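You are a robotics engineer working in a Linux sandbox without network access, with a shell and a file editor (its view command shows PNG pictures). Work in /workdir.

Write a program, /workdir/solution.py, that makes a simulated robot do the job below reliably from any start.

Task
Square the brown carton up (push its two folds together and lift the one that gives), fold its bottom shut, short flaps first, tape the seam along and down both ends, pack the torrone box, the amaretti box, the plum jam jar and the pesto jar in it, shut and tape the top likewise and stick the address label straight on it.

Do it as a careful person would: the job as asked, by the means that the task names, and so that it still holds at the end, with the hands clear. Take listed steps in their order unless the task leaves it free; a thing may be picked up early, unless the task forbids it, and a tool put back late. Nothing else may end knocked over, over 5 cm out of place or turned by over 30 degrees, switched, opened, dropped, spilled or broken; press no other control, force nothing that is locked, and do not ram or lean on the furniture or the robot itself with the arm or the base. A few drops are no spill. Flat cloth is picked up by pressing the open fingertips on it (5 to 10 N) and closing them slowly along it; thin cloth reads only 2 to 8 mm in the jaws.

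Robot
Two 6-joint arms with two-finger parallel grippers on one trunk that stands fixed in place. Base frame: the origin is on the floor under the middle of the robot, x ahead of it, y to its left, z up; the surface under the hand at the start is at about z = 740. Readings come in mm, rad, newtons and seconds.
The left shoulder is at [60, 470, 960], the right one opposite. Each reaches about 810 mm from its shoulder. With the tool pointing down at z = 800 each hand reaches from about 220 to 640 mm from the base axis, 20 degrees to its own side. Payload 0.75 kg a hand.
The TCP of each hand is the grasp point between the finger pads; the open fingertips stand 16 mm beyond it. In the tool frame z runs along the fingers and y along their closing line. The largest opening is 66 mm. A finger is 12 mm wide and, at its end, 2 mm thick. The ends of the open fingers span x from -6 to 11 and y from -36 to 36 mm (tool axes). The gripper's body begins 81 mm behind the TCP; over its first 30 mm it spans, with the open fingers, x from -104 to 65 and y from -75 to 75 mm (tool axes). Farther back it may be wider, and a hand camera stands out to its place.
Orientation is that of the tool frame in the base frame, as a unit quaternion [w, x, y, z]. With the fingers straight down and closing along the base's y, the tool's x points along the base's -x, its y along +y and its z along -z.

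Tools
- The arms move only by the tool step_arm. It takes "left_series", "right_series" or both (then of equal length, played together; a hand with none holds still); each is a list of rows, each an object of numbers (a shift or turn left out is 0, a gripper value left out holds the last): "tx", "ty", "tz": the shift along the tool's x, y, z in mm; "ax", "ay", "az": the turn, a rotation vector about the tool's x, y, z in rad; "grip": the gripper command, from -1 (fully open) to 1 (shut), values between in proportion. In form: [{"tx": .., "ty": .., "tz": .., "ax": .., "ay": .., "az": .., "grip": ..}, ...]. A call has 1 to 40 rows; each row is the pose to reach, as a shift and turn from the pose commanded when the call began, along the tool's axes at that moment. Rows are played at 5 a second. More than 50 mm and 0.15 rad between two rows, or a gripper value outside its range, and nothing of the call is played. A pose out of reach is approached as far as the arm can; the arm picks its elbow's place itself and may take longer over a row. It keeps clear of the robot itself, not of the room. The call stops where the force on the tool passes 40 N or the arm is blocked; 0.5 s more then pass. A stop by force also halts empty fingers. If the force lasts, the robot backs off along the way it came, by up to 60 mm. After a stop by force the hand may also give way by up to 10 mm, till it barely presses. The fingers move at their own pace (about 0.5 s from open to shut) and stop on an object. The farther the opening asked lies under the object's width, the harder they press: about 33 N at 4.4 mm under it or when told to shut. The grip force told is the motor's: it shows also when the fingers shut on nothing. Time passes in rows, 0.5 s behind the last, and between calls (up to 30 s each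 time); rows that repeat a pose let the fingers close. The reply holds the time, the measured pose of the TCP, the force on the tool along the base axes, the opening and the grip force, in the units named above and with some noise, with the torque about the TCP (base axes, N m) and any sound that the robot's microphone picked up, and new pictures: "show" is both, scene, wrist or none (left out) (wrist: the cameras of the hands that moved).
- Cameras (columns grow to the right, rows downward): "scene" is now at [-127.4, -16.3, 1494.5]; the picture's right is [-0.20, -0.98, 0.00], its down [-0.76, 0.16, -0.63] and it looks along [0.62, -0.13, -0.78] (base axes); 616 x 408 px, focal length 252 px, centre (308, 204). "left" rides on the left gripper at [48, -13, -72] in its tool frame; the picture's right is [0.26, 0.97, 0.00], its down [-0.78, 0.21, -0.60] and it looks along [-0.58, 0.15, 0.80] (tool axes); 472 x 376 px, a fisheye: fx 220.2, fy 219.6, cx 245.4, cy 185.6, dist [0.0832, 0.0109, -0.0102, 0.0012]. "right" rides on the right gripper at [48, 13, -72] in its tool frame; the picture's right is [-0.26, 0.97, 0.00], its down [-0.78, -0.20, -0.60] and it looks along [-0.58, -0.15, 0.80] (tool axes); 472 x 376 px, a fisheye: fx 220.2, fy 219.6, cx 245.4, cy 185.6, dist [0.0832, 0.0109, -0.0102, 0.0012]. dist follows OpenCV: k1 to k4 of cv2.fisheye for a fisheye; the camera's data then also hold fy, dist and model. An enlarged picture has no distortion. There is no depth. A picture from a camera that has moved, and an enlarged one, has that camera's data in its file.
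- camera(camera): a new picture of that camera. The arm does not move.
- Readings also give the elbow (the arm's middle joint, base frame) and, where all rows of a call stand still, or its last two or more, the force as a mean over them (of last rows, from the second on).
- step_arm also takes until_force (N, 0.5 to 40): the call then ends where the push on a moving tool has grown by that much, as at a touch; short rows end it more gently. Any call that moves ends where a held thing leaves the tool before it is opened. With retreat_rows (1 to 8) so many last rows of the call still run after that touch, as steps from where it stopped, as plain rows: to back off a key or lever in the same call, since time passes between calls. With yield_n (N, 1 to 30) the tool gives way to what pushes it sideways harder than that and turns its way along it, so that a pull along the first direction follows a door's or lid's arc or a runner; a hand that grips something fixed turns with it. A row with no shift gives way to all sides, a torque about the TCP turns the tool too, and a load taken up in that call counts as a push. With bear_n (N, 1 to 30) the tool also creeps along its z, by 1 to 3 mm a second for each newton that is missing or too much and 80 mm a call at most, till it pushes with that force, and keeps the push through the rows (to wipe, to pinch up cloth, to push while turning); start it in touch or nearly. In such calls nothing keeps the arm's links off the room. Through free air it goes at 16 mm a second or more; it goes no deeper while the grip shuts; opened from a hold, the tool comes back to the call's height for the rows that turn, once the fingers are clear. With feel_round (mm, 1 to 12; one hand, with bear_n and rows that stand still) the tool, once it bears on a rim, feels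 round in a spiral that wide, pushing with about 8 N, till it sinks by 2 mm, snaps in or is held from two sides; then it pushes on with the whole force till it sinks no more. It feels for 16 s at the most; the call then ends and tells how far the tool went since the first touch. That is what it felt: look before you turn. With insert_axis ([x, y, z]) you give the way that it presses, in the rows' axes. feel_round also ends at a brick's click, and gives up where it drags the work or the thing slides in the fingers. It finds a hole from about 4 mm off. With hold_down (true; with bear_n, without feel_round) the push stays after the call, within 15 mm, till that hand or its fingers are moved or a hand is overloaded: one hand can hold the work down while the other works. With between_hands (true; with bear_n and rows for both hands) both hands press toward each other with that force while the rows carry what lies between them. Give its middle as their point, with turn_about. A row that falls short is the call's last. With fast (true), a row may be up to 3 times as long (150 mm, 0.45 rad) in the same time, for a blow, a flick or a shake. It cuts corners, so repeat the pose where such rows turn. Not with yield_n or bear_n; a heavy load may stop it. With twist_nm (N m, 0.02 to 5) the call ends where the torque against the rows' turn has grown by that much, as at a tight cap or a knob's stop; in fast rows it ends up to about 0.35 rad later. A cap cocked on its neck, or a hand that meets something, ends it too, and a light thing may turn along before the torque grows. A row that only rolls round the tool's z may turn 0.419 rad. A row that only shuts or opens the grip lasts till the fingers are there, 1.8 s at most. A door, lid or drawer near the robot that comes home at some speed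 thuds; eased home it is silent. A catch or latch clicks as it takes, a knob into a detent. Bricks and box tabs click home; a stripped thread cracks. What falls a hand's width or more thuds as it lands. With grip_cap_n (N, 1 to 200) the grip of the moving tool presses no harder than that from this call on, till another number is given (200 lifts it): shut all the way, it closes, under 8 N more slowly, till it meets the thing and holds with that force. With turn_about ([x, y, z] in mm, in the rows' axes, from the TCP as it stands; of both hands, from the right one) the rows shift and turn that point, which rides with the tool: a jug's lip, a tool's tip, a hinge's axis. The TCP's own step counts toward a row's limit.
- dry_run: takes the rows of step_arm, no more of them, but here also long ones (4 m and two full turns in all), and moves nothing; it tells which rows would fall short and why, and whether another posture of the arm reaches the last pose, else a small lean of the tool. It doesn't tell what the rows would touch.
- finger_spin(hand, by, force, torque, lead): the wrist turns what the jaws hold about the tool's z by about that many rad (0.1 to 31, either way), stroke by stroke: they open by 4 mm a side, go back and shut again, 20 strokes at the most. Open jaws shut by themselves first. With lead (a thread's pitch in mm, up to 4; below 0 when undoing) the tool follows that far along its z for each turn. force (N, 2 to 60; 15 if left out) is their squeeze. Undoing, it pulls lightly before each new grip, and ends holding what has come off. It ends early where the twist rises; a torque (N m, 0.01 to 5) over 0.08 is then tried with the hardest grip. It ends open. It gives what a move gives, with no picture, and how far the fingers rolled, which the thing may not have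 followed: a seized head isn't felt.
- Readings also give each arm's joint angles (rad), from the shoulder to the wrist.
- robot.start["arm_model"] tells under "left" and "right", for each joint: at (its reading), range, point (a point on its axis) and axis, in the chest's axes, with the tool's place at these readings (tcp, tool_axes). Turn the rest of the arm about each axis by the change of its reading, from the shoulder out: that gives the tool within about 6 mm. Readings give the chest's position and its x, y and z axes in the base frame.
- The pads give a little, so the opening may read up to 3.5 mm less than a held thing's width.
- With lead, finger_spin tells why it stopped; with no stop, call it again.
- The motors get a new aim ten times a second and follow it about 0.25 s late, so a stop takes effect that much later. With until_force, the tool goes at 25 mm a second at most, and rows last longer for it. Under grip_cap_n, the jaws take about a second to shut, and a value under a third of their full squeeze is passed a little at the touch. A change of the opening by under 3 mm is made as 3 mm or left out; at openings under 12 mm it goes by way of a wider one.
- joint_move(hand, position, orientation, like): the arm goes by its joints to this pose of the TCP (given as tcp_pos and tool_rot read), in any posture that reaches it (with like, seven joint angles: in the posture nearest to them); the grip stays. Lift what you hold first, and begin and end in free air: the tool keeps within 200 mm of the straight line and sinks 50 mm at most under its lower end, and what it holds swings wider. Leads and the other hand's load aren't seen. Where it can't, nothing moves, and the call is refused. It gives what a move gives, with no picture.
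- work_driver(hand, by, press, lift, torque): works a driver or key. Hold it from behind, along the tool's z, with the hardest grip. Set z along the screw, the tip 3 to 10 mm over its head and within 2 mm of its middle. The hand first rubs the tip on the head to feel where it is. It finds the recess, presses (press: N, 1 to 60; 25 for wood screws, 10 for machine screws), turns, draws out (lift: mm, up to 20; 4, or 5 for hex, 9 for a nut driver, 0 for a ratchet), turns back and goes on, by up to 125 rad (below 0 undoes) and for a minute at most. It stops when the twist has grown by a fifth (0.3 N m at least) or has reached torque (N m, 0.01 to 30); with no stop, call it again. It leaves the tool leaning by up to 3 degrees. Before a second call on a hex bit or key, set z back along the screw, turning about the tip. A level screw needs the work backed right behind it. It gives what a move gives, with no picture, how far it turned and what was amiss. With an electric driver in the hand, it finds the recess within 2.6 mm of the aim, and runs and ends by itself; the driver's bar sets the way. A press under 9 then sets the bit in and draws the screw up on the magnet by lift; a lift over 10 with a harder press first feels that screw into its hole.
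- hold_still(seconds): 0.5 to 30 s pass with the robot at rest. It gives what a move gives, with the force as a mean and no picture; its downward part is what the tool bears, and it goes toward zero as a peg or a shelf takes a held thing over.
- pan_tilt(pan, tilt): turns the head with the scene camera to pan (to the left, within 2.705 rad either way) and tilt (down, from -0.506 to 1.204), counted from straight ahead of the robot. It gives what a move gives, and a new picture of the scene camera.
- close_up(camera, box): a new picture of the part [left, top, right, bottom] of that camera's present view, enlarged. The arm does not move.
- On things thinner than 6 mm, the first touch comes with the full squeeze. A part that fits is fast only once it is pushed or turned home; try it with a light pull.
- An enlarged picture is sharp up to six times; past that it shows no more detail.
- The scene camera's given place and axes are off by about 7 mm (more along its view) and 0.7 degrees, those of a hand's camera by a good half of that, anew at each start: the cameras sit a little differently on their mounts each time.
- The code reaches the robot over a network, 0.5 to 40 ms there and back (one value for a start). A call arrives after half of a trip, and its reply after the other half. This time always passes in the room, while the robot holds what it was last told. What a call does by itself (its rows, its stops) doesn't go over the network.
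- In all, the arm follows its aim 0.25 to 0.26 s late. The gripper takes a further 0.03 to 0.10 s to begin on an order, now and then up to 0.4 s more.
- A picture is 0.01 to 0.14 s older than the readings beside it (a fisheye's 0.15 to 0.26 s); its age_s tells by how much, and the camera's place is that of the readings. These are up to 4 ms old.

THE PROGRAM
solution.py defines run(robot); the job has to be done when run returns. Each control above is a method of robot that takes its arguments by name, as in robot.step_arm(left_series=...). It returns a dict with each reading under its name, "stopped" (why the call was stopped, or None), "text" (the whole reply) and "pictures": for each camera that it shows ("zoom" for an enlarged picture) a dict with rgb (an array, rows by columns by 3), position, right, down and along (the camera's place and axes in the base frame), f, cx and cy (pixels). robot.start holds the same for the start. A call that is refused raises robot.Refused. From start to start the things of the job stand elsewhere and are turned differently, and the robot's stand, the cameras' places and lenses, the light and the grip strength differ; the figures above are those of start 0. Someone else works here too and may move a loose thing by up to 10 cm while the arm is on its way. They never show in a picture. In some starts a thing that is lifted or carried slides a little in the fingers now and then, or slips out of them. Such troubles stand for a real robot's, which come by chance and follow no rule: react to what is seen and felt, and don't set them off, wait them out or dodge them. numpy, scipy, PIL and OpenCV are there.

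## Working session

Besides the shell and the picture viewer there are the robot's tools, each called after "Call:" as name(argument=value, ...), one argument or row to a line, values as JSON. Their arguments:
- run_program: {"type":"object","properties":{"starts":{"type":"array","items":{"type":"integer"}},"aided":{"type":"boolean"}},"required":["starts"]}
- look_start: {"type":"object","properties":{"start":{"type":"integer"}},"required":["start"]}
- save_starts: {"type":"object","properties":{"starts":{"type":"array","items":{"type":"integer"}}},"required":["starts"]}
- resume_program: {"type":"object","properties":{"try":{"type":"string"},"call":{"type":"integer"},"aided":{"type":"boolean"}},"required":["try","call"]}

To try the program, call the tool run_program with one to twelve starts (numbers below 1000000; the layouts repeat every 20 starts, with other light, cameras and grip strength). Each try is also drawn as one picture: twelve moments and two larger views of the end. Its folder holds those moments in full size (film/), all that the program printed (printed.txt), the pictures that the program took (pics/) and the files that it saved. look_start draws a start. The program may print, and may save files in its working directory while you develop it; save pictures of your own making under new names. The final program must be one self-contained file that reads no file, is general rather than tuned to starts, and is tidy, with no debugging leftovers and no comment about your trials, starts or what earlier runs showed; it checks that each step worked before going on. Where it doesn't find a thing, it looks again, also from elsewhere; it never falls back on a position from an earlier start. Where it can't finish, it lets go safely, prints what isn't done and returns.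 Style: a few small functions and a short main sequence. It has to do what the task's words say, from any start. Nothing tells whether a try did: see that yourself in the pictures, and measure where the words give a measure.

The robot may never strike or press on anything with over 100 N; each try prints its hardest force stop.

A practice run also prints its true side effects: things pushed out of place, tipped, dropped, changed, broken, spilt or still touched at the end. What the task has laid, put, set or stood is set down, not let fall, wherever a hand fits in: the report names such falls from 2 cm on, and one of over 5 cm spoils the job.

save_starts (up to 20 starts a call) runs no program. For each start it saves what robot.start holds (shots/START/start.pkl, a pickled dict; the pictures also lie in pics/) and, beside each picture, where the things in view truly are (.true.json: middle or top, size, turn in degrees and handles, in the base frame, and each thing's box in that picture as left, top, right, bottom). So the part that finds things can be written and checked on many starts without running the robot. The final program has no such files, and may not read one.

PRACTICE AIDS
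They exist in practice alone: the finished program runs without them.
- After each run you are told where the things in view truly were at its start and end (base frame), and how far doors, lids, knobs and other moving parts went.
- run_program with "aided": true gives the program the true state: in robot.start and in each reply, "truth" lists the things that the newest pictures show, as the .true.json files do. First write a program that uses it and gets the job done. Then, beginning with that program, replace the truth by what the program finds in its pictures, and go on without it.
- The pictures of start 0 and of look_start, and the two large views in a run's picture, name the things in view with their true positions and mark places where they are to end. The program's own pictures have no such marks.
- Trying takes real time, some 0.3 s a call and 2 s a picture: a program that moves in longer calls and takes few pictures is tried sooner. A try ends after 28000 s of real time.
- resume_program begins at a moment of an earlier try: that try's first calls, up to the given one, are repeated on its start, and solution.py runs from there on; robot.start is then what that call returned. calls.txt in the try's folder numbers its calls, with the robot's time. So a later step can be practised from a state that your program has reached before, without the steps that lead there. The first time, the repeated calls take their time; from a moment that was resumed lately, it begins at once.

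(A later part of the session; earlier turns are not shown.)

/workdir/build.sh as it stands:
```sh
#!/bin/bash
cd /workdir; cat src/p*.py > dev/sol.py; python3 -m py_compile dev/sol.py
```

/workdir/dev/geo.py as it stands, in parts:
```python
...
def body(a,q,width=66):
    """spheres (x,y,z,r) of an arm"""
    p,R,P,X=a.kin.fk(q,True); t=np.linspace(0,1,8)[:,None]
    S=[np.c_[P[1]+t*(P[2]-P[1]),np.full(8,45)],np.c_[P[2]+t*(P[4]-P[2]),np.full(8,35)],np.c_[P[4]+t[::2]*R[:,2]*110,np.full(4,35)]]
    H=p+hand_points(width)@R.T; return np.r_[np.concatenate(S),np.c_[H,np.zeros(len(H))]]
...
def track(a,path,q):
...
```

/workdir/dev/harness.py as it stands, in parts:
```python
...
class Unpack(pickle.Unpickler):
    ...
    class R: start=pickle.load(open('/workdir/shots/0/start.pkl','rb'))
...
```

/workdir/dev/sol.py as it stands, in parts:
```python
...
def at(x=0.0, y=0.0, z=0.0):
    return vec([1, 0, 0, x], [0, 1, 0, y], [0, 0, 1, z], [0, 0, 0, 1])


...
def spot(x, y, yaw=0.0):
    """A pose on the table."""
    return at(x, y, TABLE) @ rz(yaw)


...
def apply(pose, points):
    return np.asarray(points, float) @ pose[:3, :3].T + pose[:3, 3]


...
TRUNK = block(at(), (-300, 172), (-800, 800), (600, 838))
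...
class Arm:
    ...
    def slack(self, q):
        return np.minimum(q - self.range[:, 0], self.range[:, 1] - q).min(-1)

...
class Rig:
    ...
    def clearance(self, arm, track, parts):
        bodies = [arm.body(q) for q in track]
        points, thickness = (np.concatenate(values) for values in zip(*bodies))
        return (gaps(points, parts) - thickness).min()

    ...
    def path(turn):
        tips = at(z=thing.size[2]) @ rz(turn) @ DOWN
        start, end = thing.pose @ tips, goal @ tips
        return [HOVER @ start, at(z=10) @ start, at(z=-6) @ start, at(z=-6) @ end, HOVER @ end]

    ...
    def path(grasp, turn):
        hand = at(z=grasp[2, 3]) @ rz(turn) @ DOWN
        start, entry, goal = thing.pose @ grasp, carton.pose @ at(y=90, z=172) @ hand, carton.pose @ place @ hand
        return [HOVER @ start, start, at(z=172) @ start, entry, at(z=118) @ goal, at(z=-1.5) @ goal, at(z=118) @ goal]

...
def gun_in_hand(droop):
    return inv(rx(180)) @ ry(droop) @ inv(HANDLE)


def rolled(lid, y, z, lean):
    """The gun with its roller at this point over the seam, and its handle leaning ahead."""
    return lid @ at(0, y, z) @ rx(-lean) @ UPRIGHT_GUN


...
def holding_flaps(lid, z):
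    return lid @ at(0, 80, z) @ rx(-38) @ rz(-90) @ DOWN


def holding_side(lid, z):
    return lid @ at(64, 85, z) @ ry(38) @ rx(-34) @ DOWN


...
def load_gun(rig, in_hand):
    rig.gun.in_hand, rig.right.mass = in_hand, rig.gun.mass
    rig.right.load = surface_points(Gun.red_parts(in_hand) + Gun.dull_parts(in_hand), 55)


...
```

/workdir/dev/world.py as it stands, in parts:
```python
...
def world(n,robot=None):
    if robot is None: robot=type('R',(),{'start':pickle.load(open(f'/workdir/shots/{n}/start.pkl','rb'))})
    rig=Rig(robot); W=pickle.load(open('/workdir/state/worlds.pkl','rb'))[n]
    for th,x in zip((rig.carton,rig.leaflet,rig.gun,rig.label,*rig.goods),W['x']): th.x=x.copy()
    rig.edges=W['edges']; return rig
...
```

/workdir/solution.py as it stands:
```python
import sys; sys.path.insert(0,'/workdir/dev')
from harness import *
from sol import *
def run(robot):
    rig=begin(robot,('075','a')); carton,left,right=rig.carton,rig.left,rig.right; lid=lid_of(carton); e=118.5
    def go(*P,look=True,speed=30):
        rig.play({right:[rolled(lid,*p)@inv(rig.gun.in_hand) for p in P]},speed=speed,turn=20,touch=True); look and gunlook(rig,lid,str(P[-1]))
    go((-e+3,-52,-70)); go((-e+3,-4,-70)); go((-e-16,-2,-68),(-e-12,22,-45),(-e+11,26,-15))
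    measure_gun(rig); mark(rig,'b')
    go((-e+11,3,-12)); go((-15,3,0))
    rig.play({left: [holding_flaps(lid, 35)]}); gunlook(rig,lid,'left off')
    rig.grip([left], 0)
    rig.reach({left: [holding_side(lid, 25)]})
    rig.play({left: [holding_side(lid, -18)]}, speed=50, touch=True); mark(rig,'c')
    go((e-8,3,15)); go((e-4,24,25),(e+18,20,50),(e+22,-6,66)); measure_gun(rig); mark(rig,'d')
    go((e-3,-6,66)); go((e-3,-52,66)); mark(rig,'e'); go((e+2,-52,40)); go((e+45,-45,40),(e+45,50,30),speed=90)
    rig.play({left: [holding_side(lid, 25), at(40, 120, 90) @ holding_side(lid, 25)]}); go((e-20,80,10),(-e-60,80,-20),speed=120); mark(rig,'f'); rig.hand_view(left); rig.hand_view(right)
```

```bash
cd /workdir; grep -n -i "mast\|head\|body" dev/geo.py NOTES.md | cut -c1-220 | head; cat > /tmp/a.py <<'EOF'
import sys; sys.path.insert(0,'/workdir/dev')
from world import *
rig=world(6); R,L=rig.right,rig.left; e=118.5; R.width=22
P=[(-e-70,30,-55),(-e-35,-52,-70),(-e+3,-52,-70),(-e+3,-4,-70),(-e-12,22,-45),(-e+11,26,-5),(-15,3,0),(e-8,3,5),(e-4,24,25),(e+18,20,50),(e+22,-6,68),(e-3,-6,68),(e-3,-52,68),(e+2,-52,40),(e+45,-45,40),(e+45,50,30)]
for yaw in (27,34,41):
  for y in (-198,-220):
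    out=[]
    for x in (335,380):
      rr=[];lr=[];sl=[];mx=[];tr=[];bd=[]
      for z in (113,193):
        lid=spot(x,y,yaw)@at(z=z); lr+=[norm(apply(p,(0,0,-216))-L.points[1]) for p in (holding_side(lid,25),holding_flaps(lid,95))]
        for d in (32,52):
            load_gun(rig,gun_in_hand(d)); path=[rolled(lid,*p)@inv(gun_in_hand(d)) for p in P]; rr+=[norm(apply(p,(0,0,-216))-R.points[1]) for p in path]
            t=R.track(path)
            if t is None: sl.append(-1); continue
            sl.append(R.slack(t).min()); B=np.concatenate([R.body(q)[0][4:] for q in t]); mx.append(B[B[:,1]>-200,0].min()); tr.append(rig.clearance(R,t,[TRUNK])); bd.append(np.abs(t[:,4]).min())
      out.append(f'x{x}: R{max(rr):.0f} L{max(lr):.0f} slack{min(sl):.2f} minx{min(mx):.0f} trunk{min(tr):.0f} bend{min(bd):.2f}')
    print(yaw,y,' | '.join(out))
EOF
python3 /tmp/a.py
```

```text
dev/geo.py:4:def body(a,q,width=66):
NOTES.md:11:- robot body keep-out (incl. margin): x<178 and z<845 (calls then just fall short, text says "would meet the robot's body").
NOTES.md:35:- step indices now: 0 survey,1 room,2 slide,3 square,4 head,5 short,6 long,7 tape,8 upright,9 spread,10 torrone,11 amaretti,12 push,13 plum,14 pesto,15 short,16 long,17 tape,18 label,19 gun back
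27 -198 x335: R635 L563 slack-1.00 minx-33 trunk4 bend0.28 | x380: R633 L579 slack-1.00 minx12 trunk4 bend0.22
27 -220 x335: R613 L582 slack-1.00 minx-33 trunk4 bend0.27 | x380: R612 L597 slack-1.00 minx12 trunk4 bend0.23
34 -198 x335: R598 L568 slack0.17 minx-63 trunk4 bend0.24 | x380: R594 L582 slack0.18 minx-18 trunk4 bend0.19
34 -220 x335: R577 L587 slack0.25 minx-63 trunk4 bend0.23 | x380: R572 L600 slack0.14 minx-18 trunk4 bend0.21
41 -198 x335: R566 L576 slack0.17 minx-93 trunk4 bend0.22 | x380: R607 L588 slack-1.00 minx-48 trunk4 bend0.19
41 -220 x335: R574 L596 slack0.14 minx-93 trunk4 bend0.23 | x380: R614 L608 slack-1.00 minx-48 trunk4 bend0.20
```

```bash
cd /workdir; ls; cat src/p9.py
```

```text
build.sh
dev
go.sh
kin.sh
last.sh
mont.py
pics
runs
says.sh
shots
solution.py
src
start0
state
v
# ------------------------------------------------------------------------------------------------ tape and label

UPRIGHT_GUN = axes((0, 0, -1), (0, -1, 0), (-1, 0, 0))
DROOP = 42


def lid_of(carton, place=None):
    """The middle of the shut carton's upper face."""
    return (carton.pose if place is None else place) @ inv(carton.pose) @ carton.middle(carton.x) @ at(z=LONG_WALL + CARD / 2)


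def gun_in_hand(droop):
    return inv(rx(180)) @ ry(droop) @ inv(HANDLE)


def rolled(lid, y, z, lean):
    """The gun with its roller at this point over the seam, and its handle leaning ahead."""
    return lid @ at(0, y, z) @ rx(-lean) @ UPRIGHT_GUN


def tape_stroke(lid):
    """The gun's poses: to the right end; up it and along the seam; on and down the left end; cutting; away."""
    end = LENGTH / 2 + CARD
    legs = ([(-end - 70, 30, -55), (-end - 35, -52, -70)],
            [(-end + 3, -52, -70), (-end + 3, -8, -70), (-end + 1, 0, -50), (-end + 8, 3, -25), (-end + 40, 3, -10),
             (-15, 3, 0)],
            [(end - 30, 3, 10), (end - 2, 3, 25), (end + 1, -4, 48), (end - 3, -16, 66), (end - 3, -52, 66)],
            [(end + 2, -52, 40)], [(end + 45, -45, 40), (end + 45, 50, 30)])
    return [[rolled(lid, *point) for point in leg] for leg in legs]


def holding_flaps(lid, z):
    return lid @ at(0, 80, z) @ rx(-38) @ rz(-90) @ DOWN


def holding_side(lid, z):
    return lid @ at(64, 85, z) @ ry(38) @ rx(-34) @ DOWN


def gun_rise(rig, place, angles):
    """The way of the hand while the gun at this place tips over its nose."""
    frame, nose = rig.gun.frame(np.r_[place[:2, 3], yaw_of(place)]), at(10, 0, -29)
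    return [at(*(frame @ nose @ ry(angle) @ inv(nose) @ HANDLE)[:3, 3]) @ rz(yaw_of(place)) @ rx(180) for angle in angles]


def load_gun(rig, in_hand):
    rig.gun.in_hand, rig.right.mass = in_hand, rig.gun.mass
    rig.right.load = surface_points(Gun.red_parts(in_hand) + Gun.dull_parts(in_hand), 55)


def take_gun(rig):
    """Lifts the gun by its handle, and lets it hang till the fingers hold it."""
    arm, gun = rig.right, rig.gun
    rig.find(gun)
    rise = gun_rise(rig, gun.pose, span(0, 50, 10))
    take(rig, arm, gun, [HOVER @ rise[0], *rise])
    rig.play({arm: gun_rise(rig, gun.pose, span(10, 50, 10))}, speed=60, touch=True)
    rig.play({arm: [at(z=70) @ arm.aim]}, speed=60)
    load_gun(rig, gun_in_hand(DROOP))


def measure_gun(rig):
    """Finds how the gun sits in the hand."""
    arm, gun = rig.right, rig.gun

    def in_hand(x):
        return gun.in_hand @ HANDLE @ at(*x[:3]) @ turned(*x[3:]) @ inv(HANDLE)

    check(arm.width > gun.thickness - 6, 'the tape gun slipped out')
    pictures = [rig.hand_view(arm), rig.zoom(corners(Gun.red_parts(arm.pose @ gun.in_hand)), 40)]
    gun.in_hand = gun_in_hand(sweep(pictures[0], lambda x: Gun.red_parts(arm.pose @ gun_in_hand(x[2])),
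                                    span(20, 68, 3), np.zeros((1, 2)), gun.style)[2])
    for _ in range(2):
        x, share = fit(lambda x: Gun.red_parts(arm.pose @ in_hand(x)), np.zeros(6), vec(4, 1, 4, 1, 5, 2), pictures,
                       gun.style, arm.parts()[:-3] + Gun.dull_parts(arm.pose @ gun.in_hand), (10, 6, 3, 2))
        load_gun(rig, in_hand(x))
    check(share > 0.4, 'the tape gun is not as it should be in the hand')


def lay_gun_down(rig):
    arm, gun = rig.right, rig.gun
    way = gun_rise(rig, gun.pose, span(50, 0, 10))
    rig.travel({arm: [at(z=60) @ way[0], *way]})
    rig.reach({arm: way[:1]}, speed=100)
    rig.play({arm: [*way[1:], at(z=-2) @ way[-1]]}, speed=50, touch=True)
    release(rig, arm, gun.opening)
    rig.play({arm: [HOVER @ way[-1]]}, speed=110)
    rig.rest(arm)


def tape_seam(rig):
    """Runs the gun up the right end, along the seam and down the left end, while the left hand holds the carton."""
    carton, left, right = rig.carton, rig.left, rig.right

    def stroke():
        return [[pose @ inv(rig.gun.in_hand) for pose in leg] for leg in tape_stroke(lid_of(carton))]

    shift_carton(rig, rig.taping_place)
    take_gun(rig)
    rig.travel({right: sum(stroke(), [])})
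    measure_gun(rig)
    rig.grip([left], 66)
    rig.travel({left: [holding_flaps(lid_of(carton), z) for z in (95, -16)]})
    check(rig.find(carton) < 15, 'the carton was moved')
    rig.reach({left: [holding_flaps(lid_of(carton), 70)]})
    rig.play({left: [holding_flaps(lid_of(carton), -16)]}, speed=50, touch=True)
    carton.x[4:] = 90
    rig.find(carton)
    check(min(carton.x[4:]) > 82, 'the flaps are not shut')
    lid, (come, first, second, cut, leave) = lid_of(carton), stroke()
    rig.reach({right: come})
    rig.play({right: first}, speed=30, turn=20, touch=True)
    rig.play({left: [holding_flaps(lid, 35)]})
    rig.grip([left], 0)
    rig.reach({left: [holding_side(lid, 25)]})
    rig.play({left: [holding_side(lid, -12)]}, speed=50, touch=True)
    rig.play({right: second + cut}, speed=30, turn=20, touch=True)
    rig.play({right: leave}, speed=90)
    rig.play({left: [holding_side(lid, 25), at(40, 120, 90) @ holding_side(lid, 25)]})
    rig.rest(left)
    lay_gun_down(rig)


def pinching(pose, pitch):
    """A hand that points along the pose's x axis, this much downward, with one finger above the other."""
    return pose @ ry(pitch) @ axes((0, -1, 0), (0, 0, -1), (1, 0, 0))


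def take_label(rig):
    arm, label = rig.left, rig.label

    def way(*points):
        return [pinching(label.pose @ at(x - 41, 0, LABEL_HEIGHT + z), 12) for x, z in points]

    rig.find(label)
    rig.grip([arm], 24)
    rig.travel({arm: way((-32, 110), (-30, 0), (0, 0), (0, 25), (-30, 160))})
    check(rig.find(label) < 15, 'the label was moved')
    rig.reach({arm: way((-30, 0))})
    rig.reach({arm: way((0, 0))}, speed=50)
    rig.grip([arm], 0)
    rig.play({arm: way((0, 25), (-30, 160))}, speed=60)


def stick_label(rig):
    """Lays the label on a long flap from its free end on, and presses it down."""
    carton, left, right = rig.carton, rig.left, rig.right

    def laying(*points):
        return [pinching(lid_of(carton) @ at(42, y, z) @ rz(-90), pitch) for y, z, pitch in points]

    def pressing(y, z):
        return lid_of(carton) @ at(42, y, z) @ rx(15) @ SIDEWAYS

    take_label(rig)
    rig.grip([right], 36)
    rig.travel({left: laying((25, 110, 20), (41, 5, 28), (120, 80, 28)),
                right: [pressing(-150, 110), pressing(-45, -6), pressing(45, -6)]})
    rig.find(carton)
    rig.reach({left: laying((25, 75, 20))})
    rig.reach({left: laying((30, 45, 24))}, speed=30)
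    rig.reach({left: laying((41, 6, 28))}, speed=30)
    rig.reach({right: [pressing(-40, 20)]})
    rig.play({right: [pressing(-40, -7)]}, speed=40, touch=True)
    rig.grip([left], 10)
    rig.play({left: laying((41, 9, 28), (85, 12, 28))}, speed=30)
    rig.play({left: laying((160, 80, 28))})
    for y in (-18, 4, 26, 48):
        rig.play({right: [at(z=17) @ right.aim, pressing(y, 10), pressing(y, -7)]}, speed=50, touch=True)
    rig.play({right: [pressing(48, 40), pressing(-100, 120)]})
    rig.rest()


def put_gun_back(rig):
    gun, home = rig.gun, rig.gun_home
    if gaps(surface_points(gun.solid(np.r_[home[:2, 3], yaw_of(home)])), rig.carton.solid(rig.carton.x)).min() < 40:
        shift_carton(rig, rig.packing_place)
    rig.find(gun)
    if not near_enough(gun.pose, home, 20, 10):
        move_to(rig, rig.right, gun, (home @ rz(turn) for turn in (0, 8, -8)))
    check(near_enough(gun.pose, home, 25, 15), 'the tape gun is not back in its place')
    rig.rest()


# ---------------------------------------------------------------------------------------------------------- the job

def back_off(rig):
    for arm in rig.arms:
        rig.play({arm: [at(z=40) @ arm.pose @ at(z=-40)]})
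    rig.rest()


def insist(rig, step, *arguments):
    for _ in range(3):
        try:
            return step(rig, *arguments)
        except Trouble:
            back_off(rig)
    return step(rig, *arguments)


def job(rig):
    """The steps in their order. In the carton the low boxes go to the ends, where the short flaps dip in."""
    torrone, amaretti, plum, pesto = rig.goods
    return [('survey the table', survey),
            ('make room to work', make_room),
            ('slide the flat carton clear', slide_flat),
            ('square the carton up', square_up),
            ('stand it on its head', stand_on_head),
            ('fold the short bottom flaps', fold_short_flaps),
            ('fold the long bottom flaps', fold_long_flaps),
            ('tape the bottom', tape_seam),
            ('turn the carton upright', turn_upright),
            ('spread the top flaps', spread_flaps),
            ('pack the torrone box', pack, torrone, at(0, -53, 7)),
            ('pack the amaretti box', pack, amaretti, at(0, 50, 7)),
            ('push it to the end', push_along, 8, 48),
            ('pack the plum jam jar', pack, plum, at(38, 9, 3.5)),
            ('pack the pesto jar', pack, pesto, at(-38, 9, 3.5)),
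            ('fold the short top flaps', fold_short_flaps),
            ('fold the long top flaps', fold_long_flaps),
            ('tape the top', tape_seam),
            ('stick the label on', stick_label),
            ('put the tape gun back', put_gun_back)]


def run(robot):
    rig = Rig(robot)
    steps = job(rig)
    for done, (_, step, *arguments) in enumerate(steps):
        try:
            insist(rig, step, *arguments)
        except Trouble as trouble:
            print(f'Stopped, as {trouble}. Not done: ' + '; '.join(name for name, *_ in steps[done:]) + '.')
            return
    print('The carton is packed, taped and labelled.')
```

```bash
cd /workdir; cat src/p5.py; cat go.sh; cat dev/harness.py
```

```text
# ------------------------------------------------------------------------------------------------------ the robot

REST = vec(0, -0.1, 1.75, 0, 1.45, 0)
HEAD = -0.1, 0.9


class Rig:
    """The robot with what it knows: moves its arms and finds things."""

    def __init__(self, robot):
        self.robot = robot
        self.arms = self.left, self.right = Arm('left', robot.start), Arm('right', robot.start)
        self.head_errors, self.head_view, self.balance = np.zeros(6), None, {}
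        self.carton, self.gun, self.label, self.leaflet = Carton(), Gun(), Label(), Leaflet()
        self.goods = [Box('torrone box', is_blue, (130, 45, 30)), Box('amaretti box', is_orange, (110, 55, 36)),
                      Jar('plum jam jar', is_lid, (54, 54, 60)), Jar('pesto jar', is_lid, (54, 54, 60))]

    def call(self, control, **arguments):
        reply = getattr(self.robot, control)(**arguments)
        for arm in self.arms:
            arm.read(reply)
        return reply

    def wait(self, seconds):
        self.call('hold_still', seconds=seconds)

    def grip(self, arms, width, force=200):
        rows = [{'grip': 1 - width / 33}]
        self.call('step_arm', grip_cap_n=force, **{arm.name + '_series': rows for arm in arms})

    def play(self, paths, speed=180, turn=35, touch=False):
        """Moves the hands together in straight lines through their poses; with touch they may end up pressing."""
        steps = subdivide([[arm.pose if arm.aim is None else arm.aim, *path] for arm, path in paths.items()],
                          speed / 5, turn / 5)
        plans = [arm.plan(poses) for arm, poses in zip(paths, steps)]
        tcps = [plan.tcps[:1] + rows for plan, rows in zip(plans, subdivide([plan.tcps for plan in plans], 48, 8))]
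        for first in range(0, len(tcps[0]) - 1, 40):
            stopped = self.call('step_arm', **{arm.name + '_series': rows_from(poses[first], poses[first + 1:first + 41])
                                               for arm, poses in zip(paths, tcps)})['stopped']
            if stopped:
                self.recover(stopped, paths)
                done = (first + int(re.search(r'\d+', stopped)[0])) * len(steps[0]) // len(tcps[0])
                return self.play({arm: poses[done:] for arm, poses in zip(paths, steps)}, speed, turn, touch)
        for arm, plan in zip(paths, plans):
            arm.aim, arm.command, arm.heading = plan[1:]
            if not touch:
                arm.note_free()

    def recover(self, stopped, moving):
        """A stop resets both commands. Work can go on only if it took a mere touch for a hold that was lost."""
        pressing = {arm: [arm.aim] for arm in self.arms if arm not in moving and arm.aim is not None}
        for arm in self.arms:
            arm.command = arm.q + arm.lead(arm.q, 0)
            arm.note_free()
        check('held thing' in stopped and not any(arm.held for arm in self.arms if arm.name + ' hand' in stopped),
              f'a move was stopped ({stopped})')
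        if pressing:
            self.play(pressing, speed=40, touch=True)

    def reach(self, paths, slack=12, **pace):
        """As play, but goes on till the hands have really arrived."""
        self.play(paths, **pace)
        for _ in range(2):
            misses = {arm: distance(arm.pose, path[-1]) for arm, path in paths.items()}
            check(max(misses.values(), default=0) < slack, 'a hand is held up')
            paths = {arm: path[-1:] for arm, path in paths.items() if misses[arm] > 1.2}
            if paths:
                self.play(paths, **pace)

    def things(self):
        return [thing for thing in (self.carton, self.gun, self.label, self.leaflet, *self.goods)
                if thing.x is not None and thing not in (self.left.held, self.right.held)]

    def solids(self, *spared):
        return [part for thing in self.things() if thing not in spared for part in thing.solid(thing.x)]

    def obstacles(self, *spared):
        return [TABLE_TOP, TRUNK, *self.solids(*spared)]

    def other(self, arm):
        return self.right if arm is self.left else self.left

    def clearance(self, arm, track, parts):
        bodies = [arm.body(q) for q in track]
        points, thickness = (np.concatenate(values) for values in zip(*bodies))
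        return (gaps(points, parts) - thickness).min()

    def room(self, paths, *spared):
        """How near the arms come to things along these paths; -inf where they cannot follow them."""
        least, parts = np.inf, [TRUNK, *self.solids(*spared)]
        for arm, path in paths.items():
            track = arm.track(path)
            if track is None:
                return -np.inf
            least = min(least, self.clearance(arm, track, parts), self.clearance(arm, track, [TABLE_TOP]) + 20)
        return least

    def both(self, path_of):
        return {arm: path_of(arm.side) for arm in self.arms}

    def route(self, arm, goal):
        """A way through free air for the joints: straight, else by postures drawn back from its two ends."""
        parts, start = self.obstacles() + self.other(arm).parts(), arm.q
        needed = min(25, self.clearance(arm, [start, goal], parts) - 3)

        def free(a, b):
            track = np.linspace(a, b, 2 + int(norm(b - a) / 0.08))
            return arm.slack(track[1:]).min() > 0 and self.clearance(arm, track, parts) >= needed

        def exits(q):
            shifts = grid((0, -0.35, 0.35), (-0.15, -0.3, -0.55), (0, -0.45), [0], [0], [0])
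            return [q] + [via for via in (*q + shifts, np.r_[REST[:3], q[3:]]) if free(q, via)]

        def length(way):
            return sum(norm((b - a) * (1, 1, 1, 0.4, 0.4, 0.2)) for a, b in pairwise([start, *way, goal]))

        if free(start, goal):
            return [goal]
        for way in sorted(product(exits(start), exits(goal)), key=length):
            if free(*way):
                return [*way, goal]
        raise Trouble(f'the {arm.name} arm has no free way')

    def swing(self, arm, goal, limit=1.3):
        """Turns the joints evenly to the goal, in pieces so short that the robot takes no way of its own."""
        count = int(np.ceil(np.abs((goal - arm.q) * (1, 1, 1, 1, 1, 0.5)).max() / limit - 0.02))
        for q in np.linspace(arm.q, goal, count + 1)[1:]:
            command = q + arm.lead(q, np.sign(q - arm.q))
            tcp = arm.tcp(command)
            try:
                stopped = self.call('joint_move', hand=arm.name, position=tcp[:3, 3].tolist(),
                                    orientation=np.roll(Rotation.from_matrix(tcp[:3, :3]).as_quat(), 1).tolist(),
                                    like=np.insert(command, 2, 0).tolist())['stopped']
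            except self.robot.Refused as refusal:
                check(limit > 0.4, f'the robot refused a move ({refusal})')
                return self.swing(arm, goal, limit / 2)
            arm.command = command
            arm.note_free()
            check(not stopped, f'a move was stopped ({stopped})')

    def travel_to(self, arm, goal):
        for q in self.route(arm, goal):
            self.swing(arm, q)

    def travel(self, paths):
        """Takes each hand to its first pose, in a posture from which it can follow the others."""
        for arm, path in paths.items():
            track = arm.track(path)
            check(track is not None, f'the {arm.name} arm cannot reach its work')
            self.travel_to(arm, track[0])

    def rest(self, *arms):
        for arm in arms or self.arms:
            self.travel_to(arm, REST)

    def picture(self, camera, data, fix):
        """The first picture of each camera sets its white balance, by the table."""
        if camera not in self.balance:
            colours = Picture(data, fix).from_above(span(280, 600, 8), span(-600, 350, 8))
            table = np.median(colours[(warmth(colours) < -0.12) & (colours[..., 2] > 70)], 0)
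            self.balance[camera] = TABLE_COLOUR / table * table.mean() / TABLE_COLOUR.mean()
        return Picture(data, fix, self.balance[camera])

    def head_fix(self, errors):
        told = self.head_view.told
        return told @ at(*errors[:3]) @ turned(*errors[3:]) @ inv(told)

    def turn_head(self, pan, tilt):
        self.head_view = self.picture('scene', self.call('pan_tilt', pan=pan, tilt=tilt)['pictures']['scene'], at())

    def overview(self):
        return self.picture('scene', self.robot.camera(camera='scene')['pictures']['scene'],
                            self.head_fix(self.head_errors))

    def zoom(self, points, margin):
        """An enlarged picture from the head that takes in these points with a margin round them."""
        view = Picture(self.head_view.data, self.head_fix(self.head_errors))
        pixels, frame = view.pixels(points), vec(*view.data['rgb'].shape[1::-1])
        margin = margin * view.data['f'] / norm(points.mean(0) - view.eye)
        half = frame * np.clip(((np.ptp(pixels, axis=0) / 2 + margin) / frame).max(), 1 / 12, 0.5)
        middle = np.clip((pixels.min(0) + pixels.max(0)) / 2, half, frame - half)
        box = np.r_[middle - half, middle + half].round().astype(int).tolist()
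        return self.picture('scene', self.robot.close_up(camera='scene', box=box)['pictures']['zoom'],
                            self.head_fix(self.head_errors))

    def hand_view(self, arm):
        data = self.robot.camera(camera=arm.name)['pictures'][arm.name]
        return self.picture(arm.name, data, arm.camera_fix(arm.q, arm.errors))

    def measure(self, thing, x, picture):
        """Fits the thing from x on in a picture, and takes the result over if the picture bears it out."""
        hidden_by = [TRUNK, *self.left.parts(), *self.right.parts(), *thing.screens(x)]
        try:
            x, share = fit(thing.visible, x, thing.spread, [picture], thing.style, hidden_by)
        except Trouble:
            return False
        if share >= thing.enough:
            thing.x = x
        return share >= thing.enough

    def search(self, thing, picture, x, region, turns):
        """The likeliest state of the thing in a region, leaving out where other things are."""
        places = grid(*(span(*ends, thing.style.step * 1.25) for ends in region))
        places = places[gaps(np.c_[places, np.full(len(places), TABLE + 10)], self.solids(thing)) > 15]
        places = places[thing.likely(picture, places)] if len(places) else places
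        trials = [np.r_[turn, variant] for turn in turns for variant in thing.variants(x)]
        return sweep(picture, thing.visible, trials, places, thing.style) if len(places) else x

    def look_near(self, thing, x, arm=None):
        """Looks for the thing close to x, from the head or from a hand."""
        picture = self.hand_view(arm) if arm else self.zoom(corners(thing.visible(x)), 50)
        turns = [0] if len(thing.turns) == 1 else x[2] + span(-12, 12, 4)
        return self.measure(thing, self.search(thing, picture, x, x[:2, None] + (-30, 30), turns), picture)

    def look_round(self, thing):
        """Looks for the thing round where it last was, then wherever it may be."""
        picture, x = self.overview(), thing.first_guess() if thing.x is None else thing.x
        near = [] if thing.x is None else [(x[:2, None] + (-140, 140), x[2] + vec(*thing.turns))]
        return any(self.look_near(thing, self.search(thing, picture, x, region, turns))
                   for region, turns in [*near, (thing.region, thing.turns)])

    def find(self, thing):
        """Finds the thing; if need be with the head turned elsewhere. Returns how far it is from where it was."""
        before = thing.x
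        found = before is not None and self.look_near(thing, before) or self.look_round(thing)
        if not found:
            self.turn_head(np.arctan2(np.mean(thing.region[1]), 550), 1.0)
            found = self.look_round(thing)
            self.turn_head(*HEAD)
        check(found, f'the {thing.name} is not to be seen')
        return np.inf if before is None else norm(thing.x[:2] - before[:2]) + abs(thing.x[2] - before[2])


#!/bin/bash
# go.sh 'args of drive' : builds and sets the dev wrapper
cd /workdir; ./build.sh; printf "import sys; sys.path.insert(0,'/workdir/dev')\nfrom harness import *\ndef run(robot): drive(robot,$1)\n" > solution.py
"""dev wrapper round sol.py: logs calls, pictures and checkpoints; can begin at a checkpoint"""
import sys,os,pickle,shutil,traceback,time,glob,numpy as np,cv2
sys.path.insert(0,'/workdir/dev')
import sol
np.set_printoptions(precision=1,suppress=True,linewidth=220)
def say(*a):
    with open('say.txt','a') as f: print(*a,file=f)
class Log:
    def __init__(s,robot,n=0):
        s.r=robot; s.start=robot.start; s.Refused=robot.Refused; s.f=open('log.pkl','wb'); s.n=n; s.T={}; s.fresh=[]; s.t=0; s.put('start',{},robot.start)
    def put(s,name,kw,r):
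        d={k:v for k,v in r.items() if k!='pictures'}; s.t=r.get('time',s.t)
        if 'left_wrist_force' in r: s.last=d
        if r.get('pictures'):
            s.fresh=[]
            for t in r.get('truth',[]): k=t['name'].replace('brown carton','C'); s.T[k]=t; s.fresh.append(k)
        if r.get('stopped'): say('  !! stopped',s.n,r['stopped'][:70])
        for k in r:
            if 'sound' in k or 'reach' in k: say('  !',s.n,k,str(r[k])[:150])
        pickle.dump((s.n,name,kw,d),s.f); s.f.flush()
    def __getattr__(s,name):
        def call(**kw):
            try: r=getattr(s.r,name)(**kw)
            except s.Refused as e: say('  !! refused',s.n,name,str(e)[:200]); raise
            s.n+=1; s.put(name,kw,r); return r
        return call
def readlog(run):
    out=[];f=open(run+'/log.pkl','rb')
    while True:
        try: out.append(pickle.load(f))
        except EOFError: return out
class Pack(pickle.Pickler):
    def persistent_id(s,o): return 'robot' if isinstance(o,Log) else None
    def reducer_override(s,o):
        if isinstance(o,sol.Style): return type(None),()
        if isinstance(o,sol.Picture): return repic,(o.data,o.pose,o.balance)
        return NotImplemented
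def repic(data,pose,balance): p=sol.Picture(data,np.eye(4),balance); p.pose=pose; return p
class Unpack(pickle.Unpickler):
    def find_class(s,m,n):
        if m=='sol' and not hasattr(sol,n): return sol.Thing
        return super().find_class(m,n)
    def persistent_load(s,k): return s.robot
def load(f,robot=None):
    u=Unpack(open(f,'rb')); u.robot=robot; d=u.load(); rig=d['rig']
    class R: start=pickle.load(open('/workdir/shots/0/start.pkl','rb'))
    new=sol.Rig(R)
    for k,v in new.__dict__.items():
        if k not in rig.__dict__: setattr(rig,k,v)
        for a,b in zip(*(([v],[getattr(rig,k)]) if not isinstance(v,(list,tuple)) else (v,getattr(rig,k)))):
            if isinstance(a,(sol.Thing,sol.Arm)):
                for kk,vv in a.__dict__.items(): b.__dict__.setdefault(kk,vv)
    return d
def dump(f,**d): Pack(open(f,'wb')).dump(d)
def wrap(owner,name,after=None,before=None):
    f=getattr(owner,name)
    def g(*a,**k):
        if before: before(*a,**k)
        r=f(*a,**k)
        if after: after(r,*a,**k)
        return r
    g.__name__=name; setattr(owner,name,g)
def mark(rig,tag):
    """a checkpoint that resume_program can begin from"""
    rig.wait(0.5); dump(f'ck_{tag}.pkl',rig=rig,n=rig.robot.n); say(f'== {tag} call {rig.robot.n} t {rig.robot.t:.0f} real {time.time()-T0:.0f}')
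T0=time.time()
def begin(robot,ck=None):
    shutil.copy('/workdir/dev/sol.py','sol_used.py'); os.makedirs('shots',exist_ok=True); L=Log(robot)
    if ck: d=load(glob.glob(f"/workdir/runs/{ck[0]}*/ck_{ck[1]}.pkl")[0],L); rig=d['rig']; L.n=d['n']
    else: rig=sol.Rig(L)
    def keep(p,rig,camera,data,fix):
        p.data['n']=L.n; d=dict(data); d['rgb']=cv2.imencode('.png',data['rgb'])[1]; hv=rig.head_view; rig.head_view=None
        dump(f'shots/{L.n:04d}.pkl',rig=rig,camera=camera,data=d,pose=p.pose,balance=p.balance,T={k:L.T[k] for k in L.fresh}); rig.head_view=hv
    if 'FAKE' not in os.environ: wrap(sol.Rig,'picture',keep)
    return rig
def shot(f):
    d=load(f); d['data']['rgb']=cv2.imdecode(d['data']['rgb'],1); d['pic']=repic(d['data'],d['pose'],d['balance']); return d
def overlay(pic,parts,col=(255,0,0),im=None,k=1,hidden=()):
    if im is None: im=cv2.resize(pic.data['rgb'],None,fx=k,fy=k,interpolation=cv2.INTER_CUBIC)
    for u in pic.pixels(sol.outline(parts,pic.eye,4,hidden).points): cv2.circle(im,tuple(np.clip((u*k-.5)*16,-1e5,1e5).astype(int)),10,col,-1,cv2.LINE_AA,4)
    return im
def true_of(th,T):
    """the true x of a thing as far as the truth list gives it"""
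    from sol import vec,rz,apply,norm,wrapped
    if isinstance(th,sol.Carton):
        if 'C' not in T: return None
        c,yaw=vec(*T['C']['centre']),T['C']['yaw']+90
        if th.stance in('flat','lying'): return np.r_[c[:2],yaw]
        yaw=wrapped(yaw-th.x[2],180)+th.x[2]; return min((np.r_[c[:2]+s*apply(rz(yaw),(81.7,0,0))[:2],yaw] for s in(1,-1)),key=lambda x:norm(x-th.x[:3]))
    if isinstance(th,sol.Gun):
        t=T.get('red tape gun'); return t and np.r_[apply(sol.at(*t['centre'])@rz(t['yaw']),(37.5,8.5,0))[:2],t['yaw']]
    if isinstance(th,sol.Label):
        t=T.get('address label'); return t and np.r_[t['centre'][:2],wrapped(t['yaw']+90-th.x[2],180)+th.x[2]]
    t=T.get(th.name)
    if isinstance(th,sol.Box) and t: return np.r_[t['centre'][:2],th.x[2] if isinstance(th,sol.Jar) else wrapped(t['yaw']-th.x[2],180)+th.x[2]]
def joints_of(T):
    ab=lambda n:''.join({'back':'k','bottom':'B'}.get(w,w[0]) for w in n.split()[1:-1])
    return ' '.join(f"{ab(n)}{t['now']:.0f}" for n,t in sorted(T.items()) if 'now' in t and abs(t['now'])>2.5)
def I(x): return '['+' '.join(f'{v:.0f}' for v in x)+']'
def watch(verbose=2):
    share=[0]; wrap(sol,'fit',lambda r,*a,**k:share.__setitem__(0,r[1]))
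    def after(ok,rig,th,x,pic):
        L=rig.robot; T={k:L.T[k] for k in L.fresh}; t=true_of(th,T) if ok else None; e=None if t is None else th.x[:3]-t
        if th is rig.carton and th.stance=='flat' and e is not None: rig.gauge=e
        if not ok or verbose>1 or isinstance(th,sol.Carton) and th.stance!='flat' and verbose or e is not None and hasattr(rig,'gun_home') and np.abs(e-(0 if th is rig.carton else getattr(rig,'gauge',0))).max()>(7 if verbose else 99):
            say(f"   {L.n} {'hand' if pic.data.get('model')=='fisheye' else 'head'} {th.name[:7]} {'' if ok else 'MISS '}{share[0]:.2f}",I(th.x if ok else x),'' if e is None else 'err'+I(e),joints_of(T) if isinstance(th,sol.Carton) else '')
    wrap(sol.Rig,'measure',after)
    wrap(sol,'back_off',before=lambda rig:say('   RETRY',rig.robot.n,repr(sys.exc_info()[1])[8:100],' '.join(f'{f.name}:{f.lineno}' for f in traceback.extract_tb(sys.exc_info()[2])[1:-1])))
def drive(robot,first=0,last=99,ck=None,retry=False,verbose=2,setup=None):
    """runs the steps first..last of the job, from the checkpoint after step first-1 of run ck"""
    rig=begin(robot,ck and (ck,str(first-1))); watch(verbose); setup and setup(rig)
    for k,(name,step,*a) in list(enumerate(sol.job(rig)))[first:last+1]:
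        try: sol.insist(rig,step,*a) if retry else step(rig,*a)
        except Exception as e:
            say(f'FAIL {k} {repr(e)[:90]} call {rig.robot.n} @'+' '.join(f'{f.name}:{f.lineno}' for f in traceback.extract_tb(e.__traceback__)[1:])); rig.overview(); break
        mark(rig,str(k))
    return rig
def peek(rig,tag='',zoom=None,joints=False):
    """a picture, and what the truth says of the carton and where the hands are"""
    c=rig.carton; L=rig.robot
    rig.zoom(sol.corners(c.solid(c.x)) if zoom is None else sol.vec(zoom),60 if zoom is None else 70); T={k:L.T[k] for k in L.fresh}; d=L.last
    say(' *',L.n,tag,'C',I(T['C']['centre']+[T['C']['yaw']+90]) if 'C' in T else '',joints_of(T) if joints else '',*[f"{a.name[0]}{I(a.pose[:3,3])}F{I(d[a.name+'_wrist_force'])}" for a in rig.arms])
def gun_truth(g,pose):
    """the gun's true frame from the truth's two points; the turn about their line is taken from the pose"""
    from sol import vec,unit,axes,at,inv
    def fr(a,b): a=unit(a); b=unit(b-a*(a@b)); return axes(a,b,np.cross(a,b))
    c,h=vec(*g['centre']),vec(*g['handles'][0]); F=fr(c-h,pose[:3,1])@inv(fr(vec(93.4,17,0),vec(0,1,0))); F[:3,3]=c; return F@at(142,-51,0)
def begin_shot(robot,run,n_shot,n,ck):
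    """begins with the rig as it was at a picture of a run; ck=(run,step) gives the head's view"""
    rig=begin(robot,ck); new=load(glob.glob(f'/workdir/runs/{run}*/shots/{n_shot:04d}.pkl')[0],rig.robot)['rig']; new.head_view=rig.head_view; new.robot=rig.robot; new.robot.n=n; return new
def gunlook(rig,lid,tag='',wide=90):
    """where the roller is, truly and as read, in the lid's frame"""
    from sol import vec,inv,corners,apply,at,HANDLE,difference
    L=rig.robot; arm=rig.right; F=arm.pose@rig.gun.in_hand; rig.zoom(np.r_[apply(F,[(0,0,0),(-200,50,0)]),apply(lid,[(0,-118,-40),(0,118,-40)])],wide*.5); T={k:L.T[k] for k in L.fresh}
    G=at(*np.r_[getattr(rig,'gauge',vec(-4,-1))[:2],0]); d=lambda F:(lambda M:I([*M[:3,3],np.degrees(np.arcsin(-M[1,0])),np.degrees(np.arcsin(M[0,0]))]))(inv(lid)@F)
    t=T.get('red tape gun'); c=T.get('C'); ct=true_of(rig.carton,T) if c else None
    say(f' g{L.n} {tag} read',d(F),'true',d(G@gun_truth(t,F)) if t else '-','C',I(np.r_[apply(inv(lid)@G,[*ct[:2],0])[:2],ct[2]-sol.yaw_of(lid),c['centre'][2]]) if c else '-','F',I(inv(lid)[:3,:3]@L.last['right_wrist_force']),f'w{arm.width:.1f}',' '.join(w for w in joints_of(T).split() if w[0] in 'kf' and len(w)>3),[n for n in T if 'tape' in n and 'gun' not in n] or '')
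```

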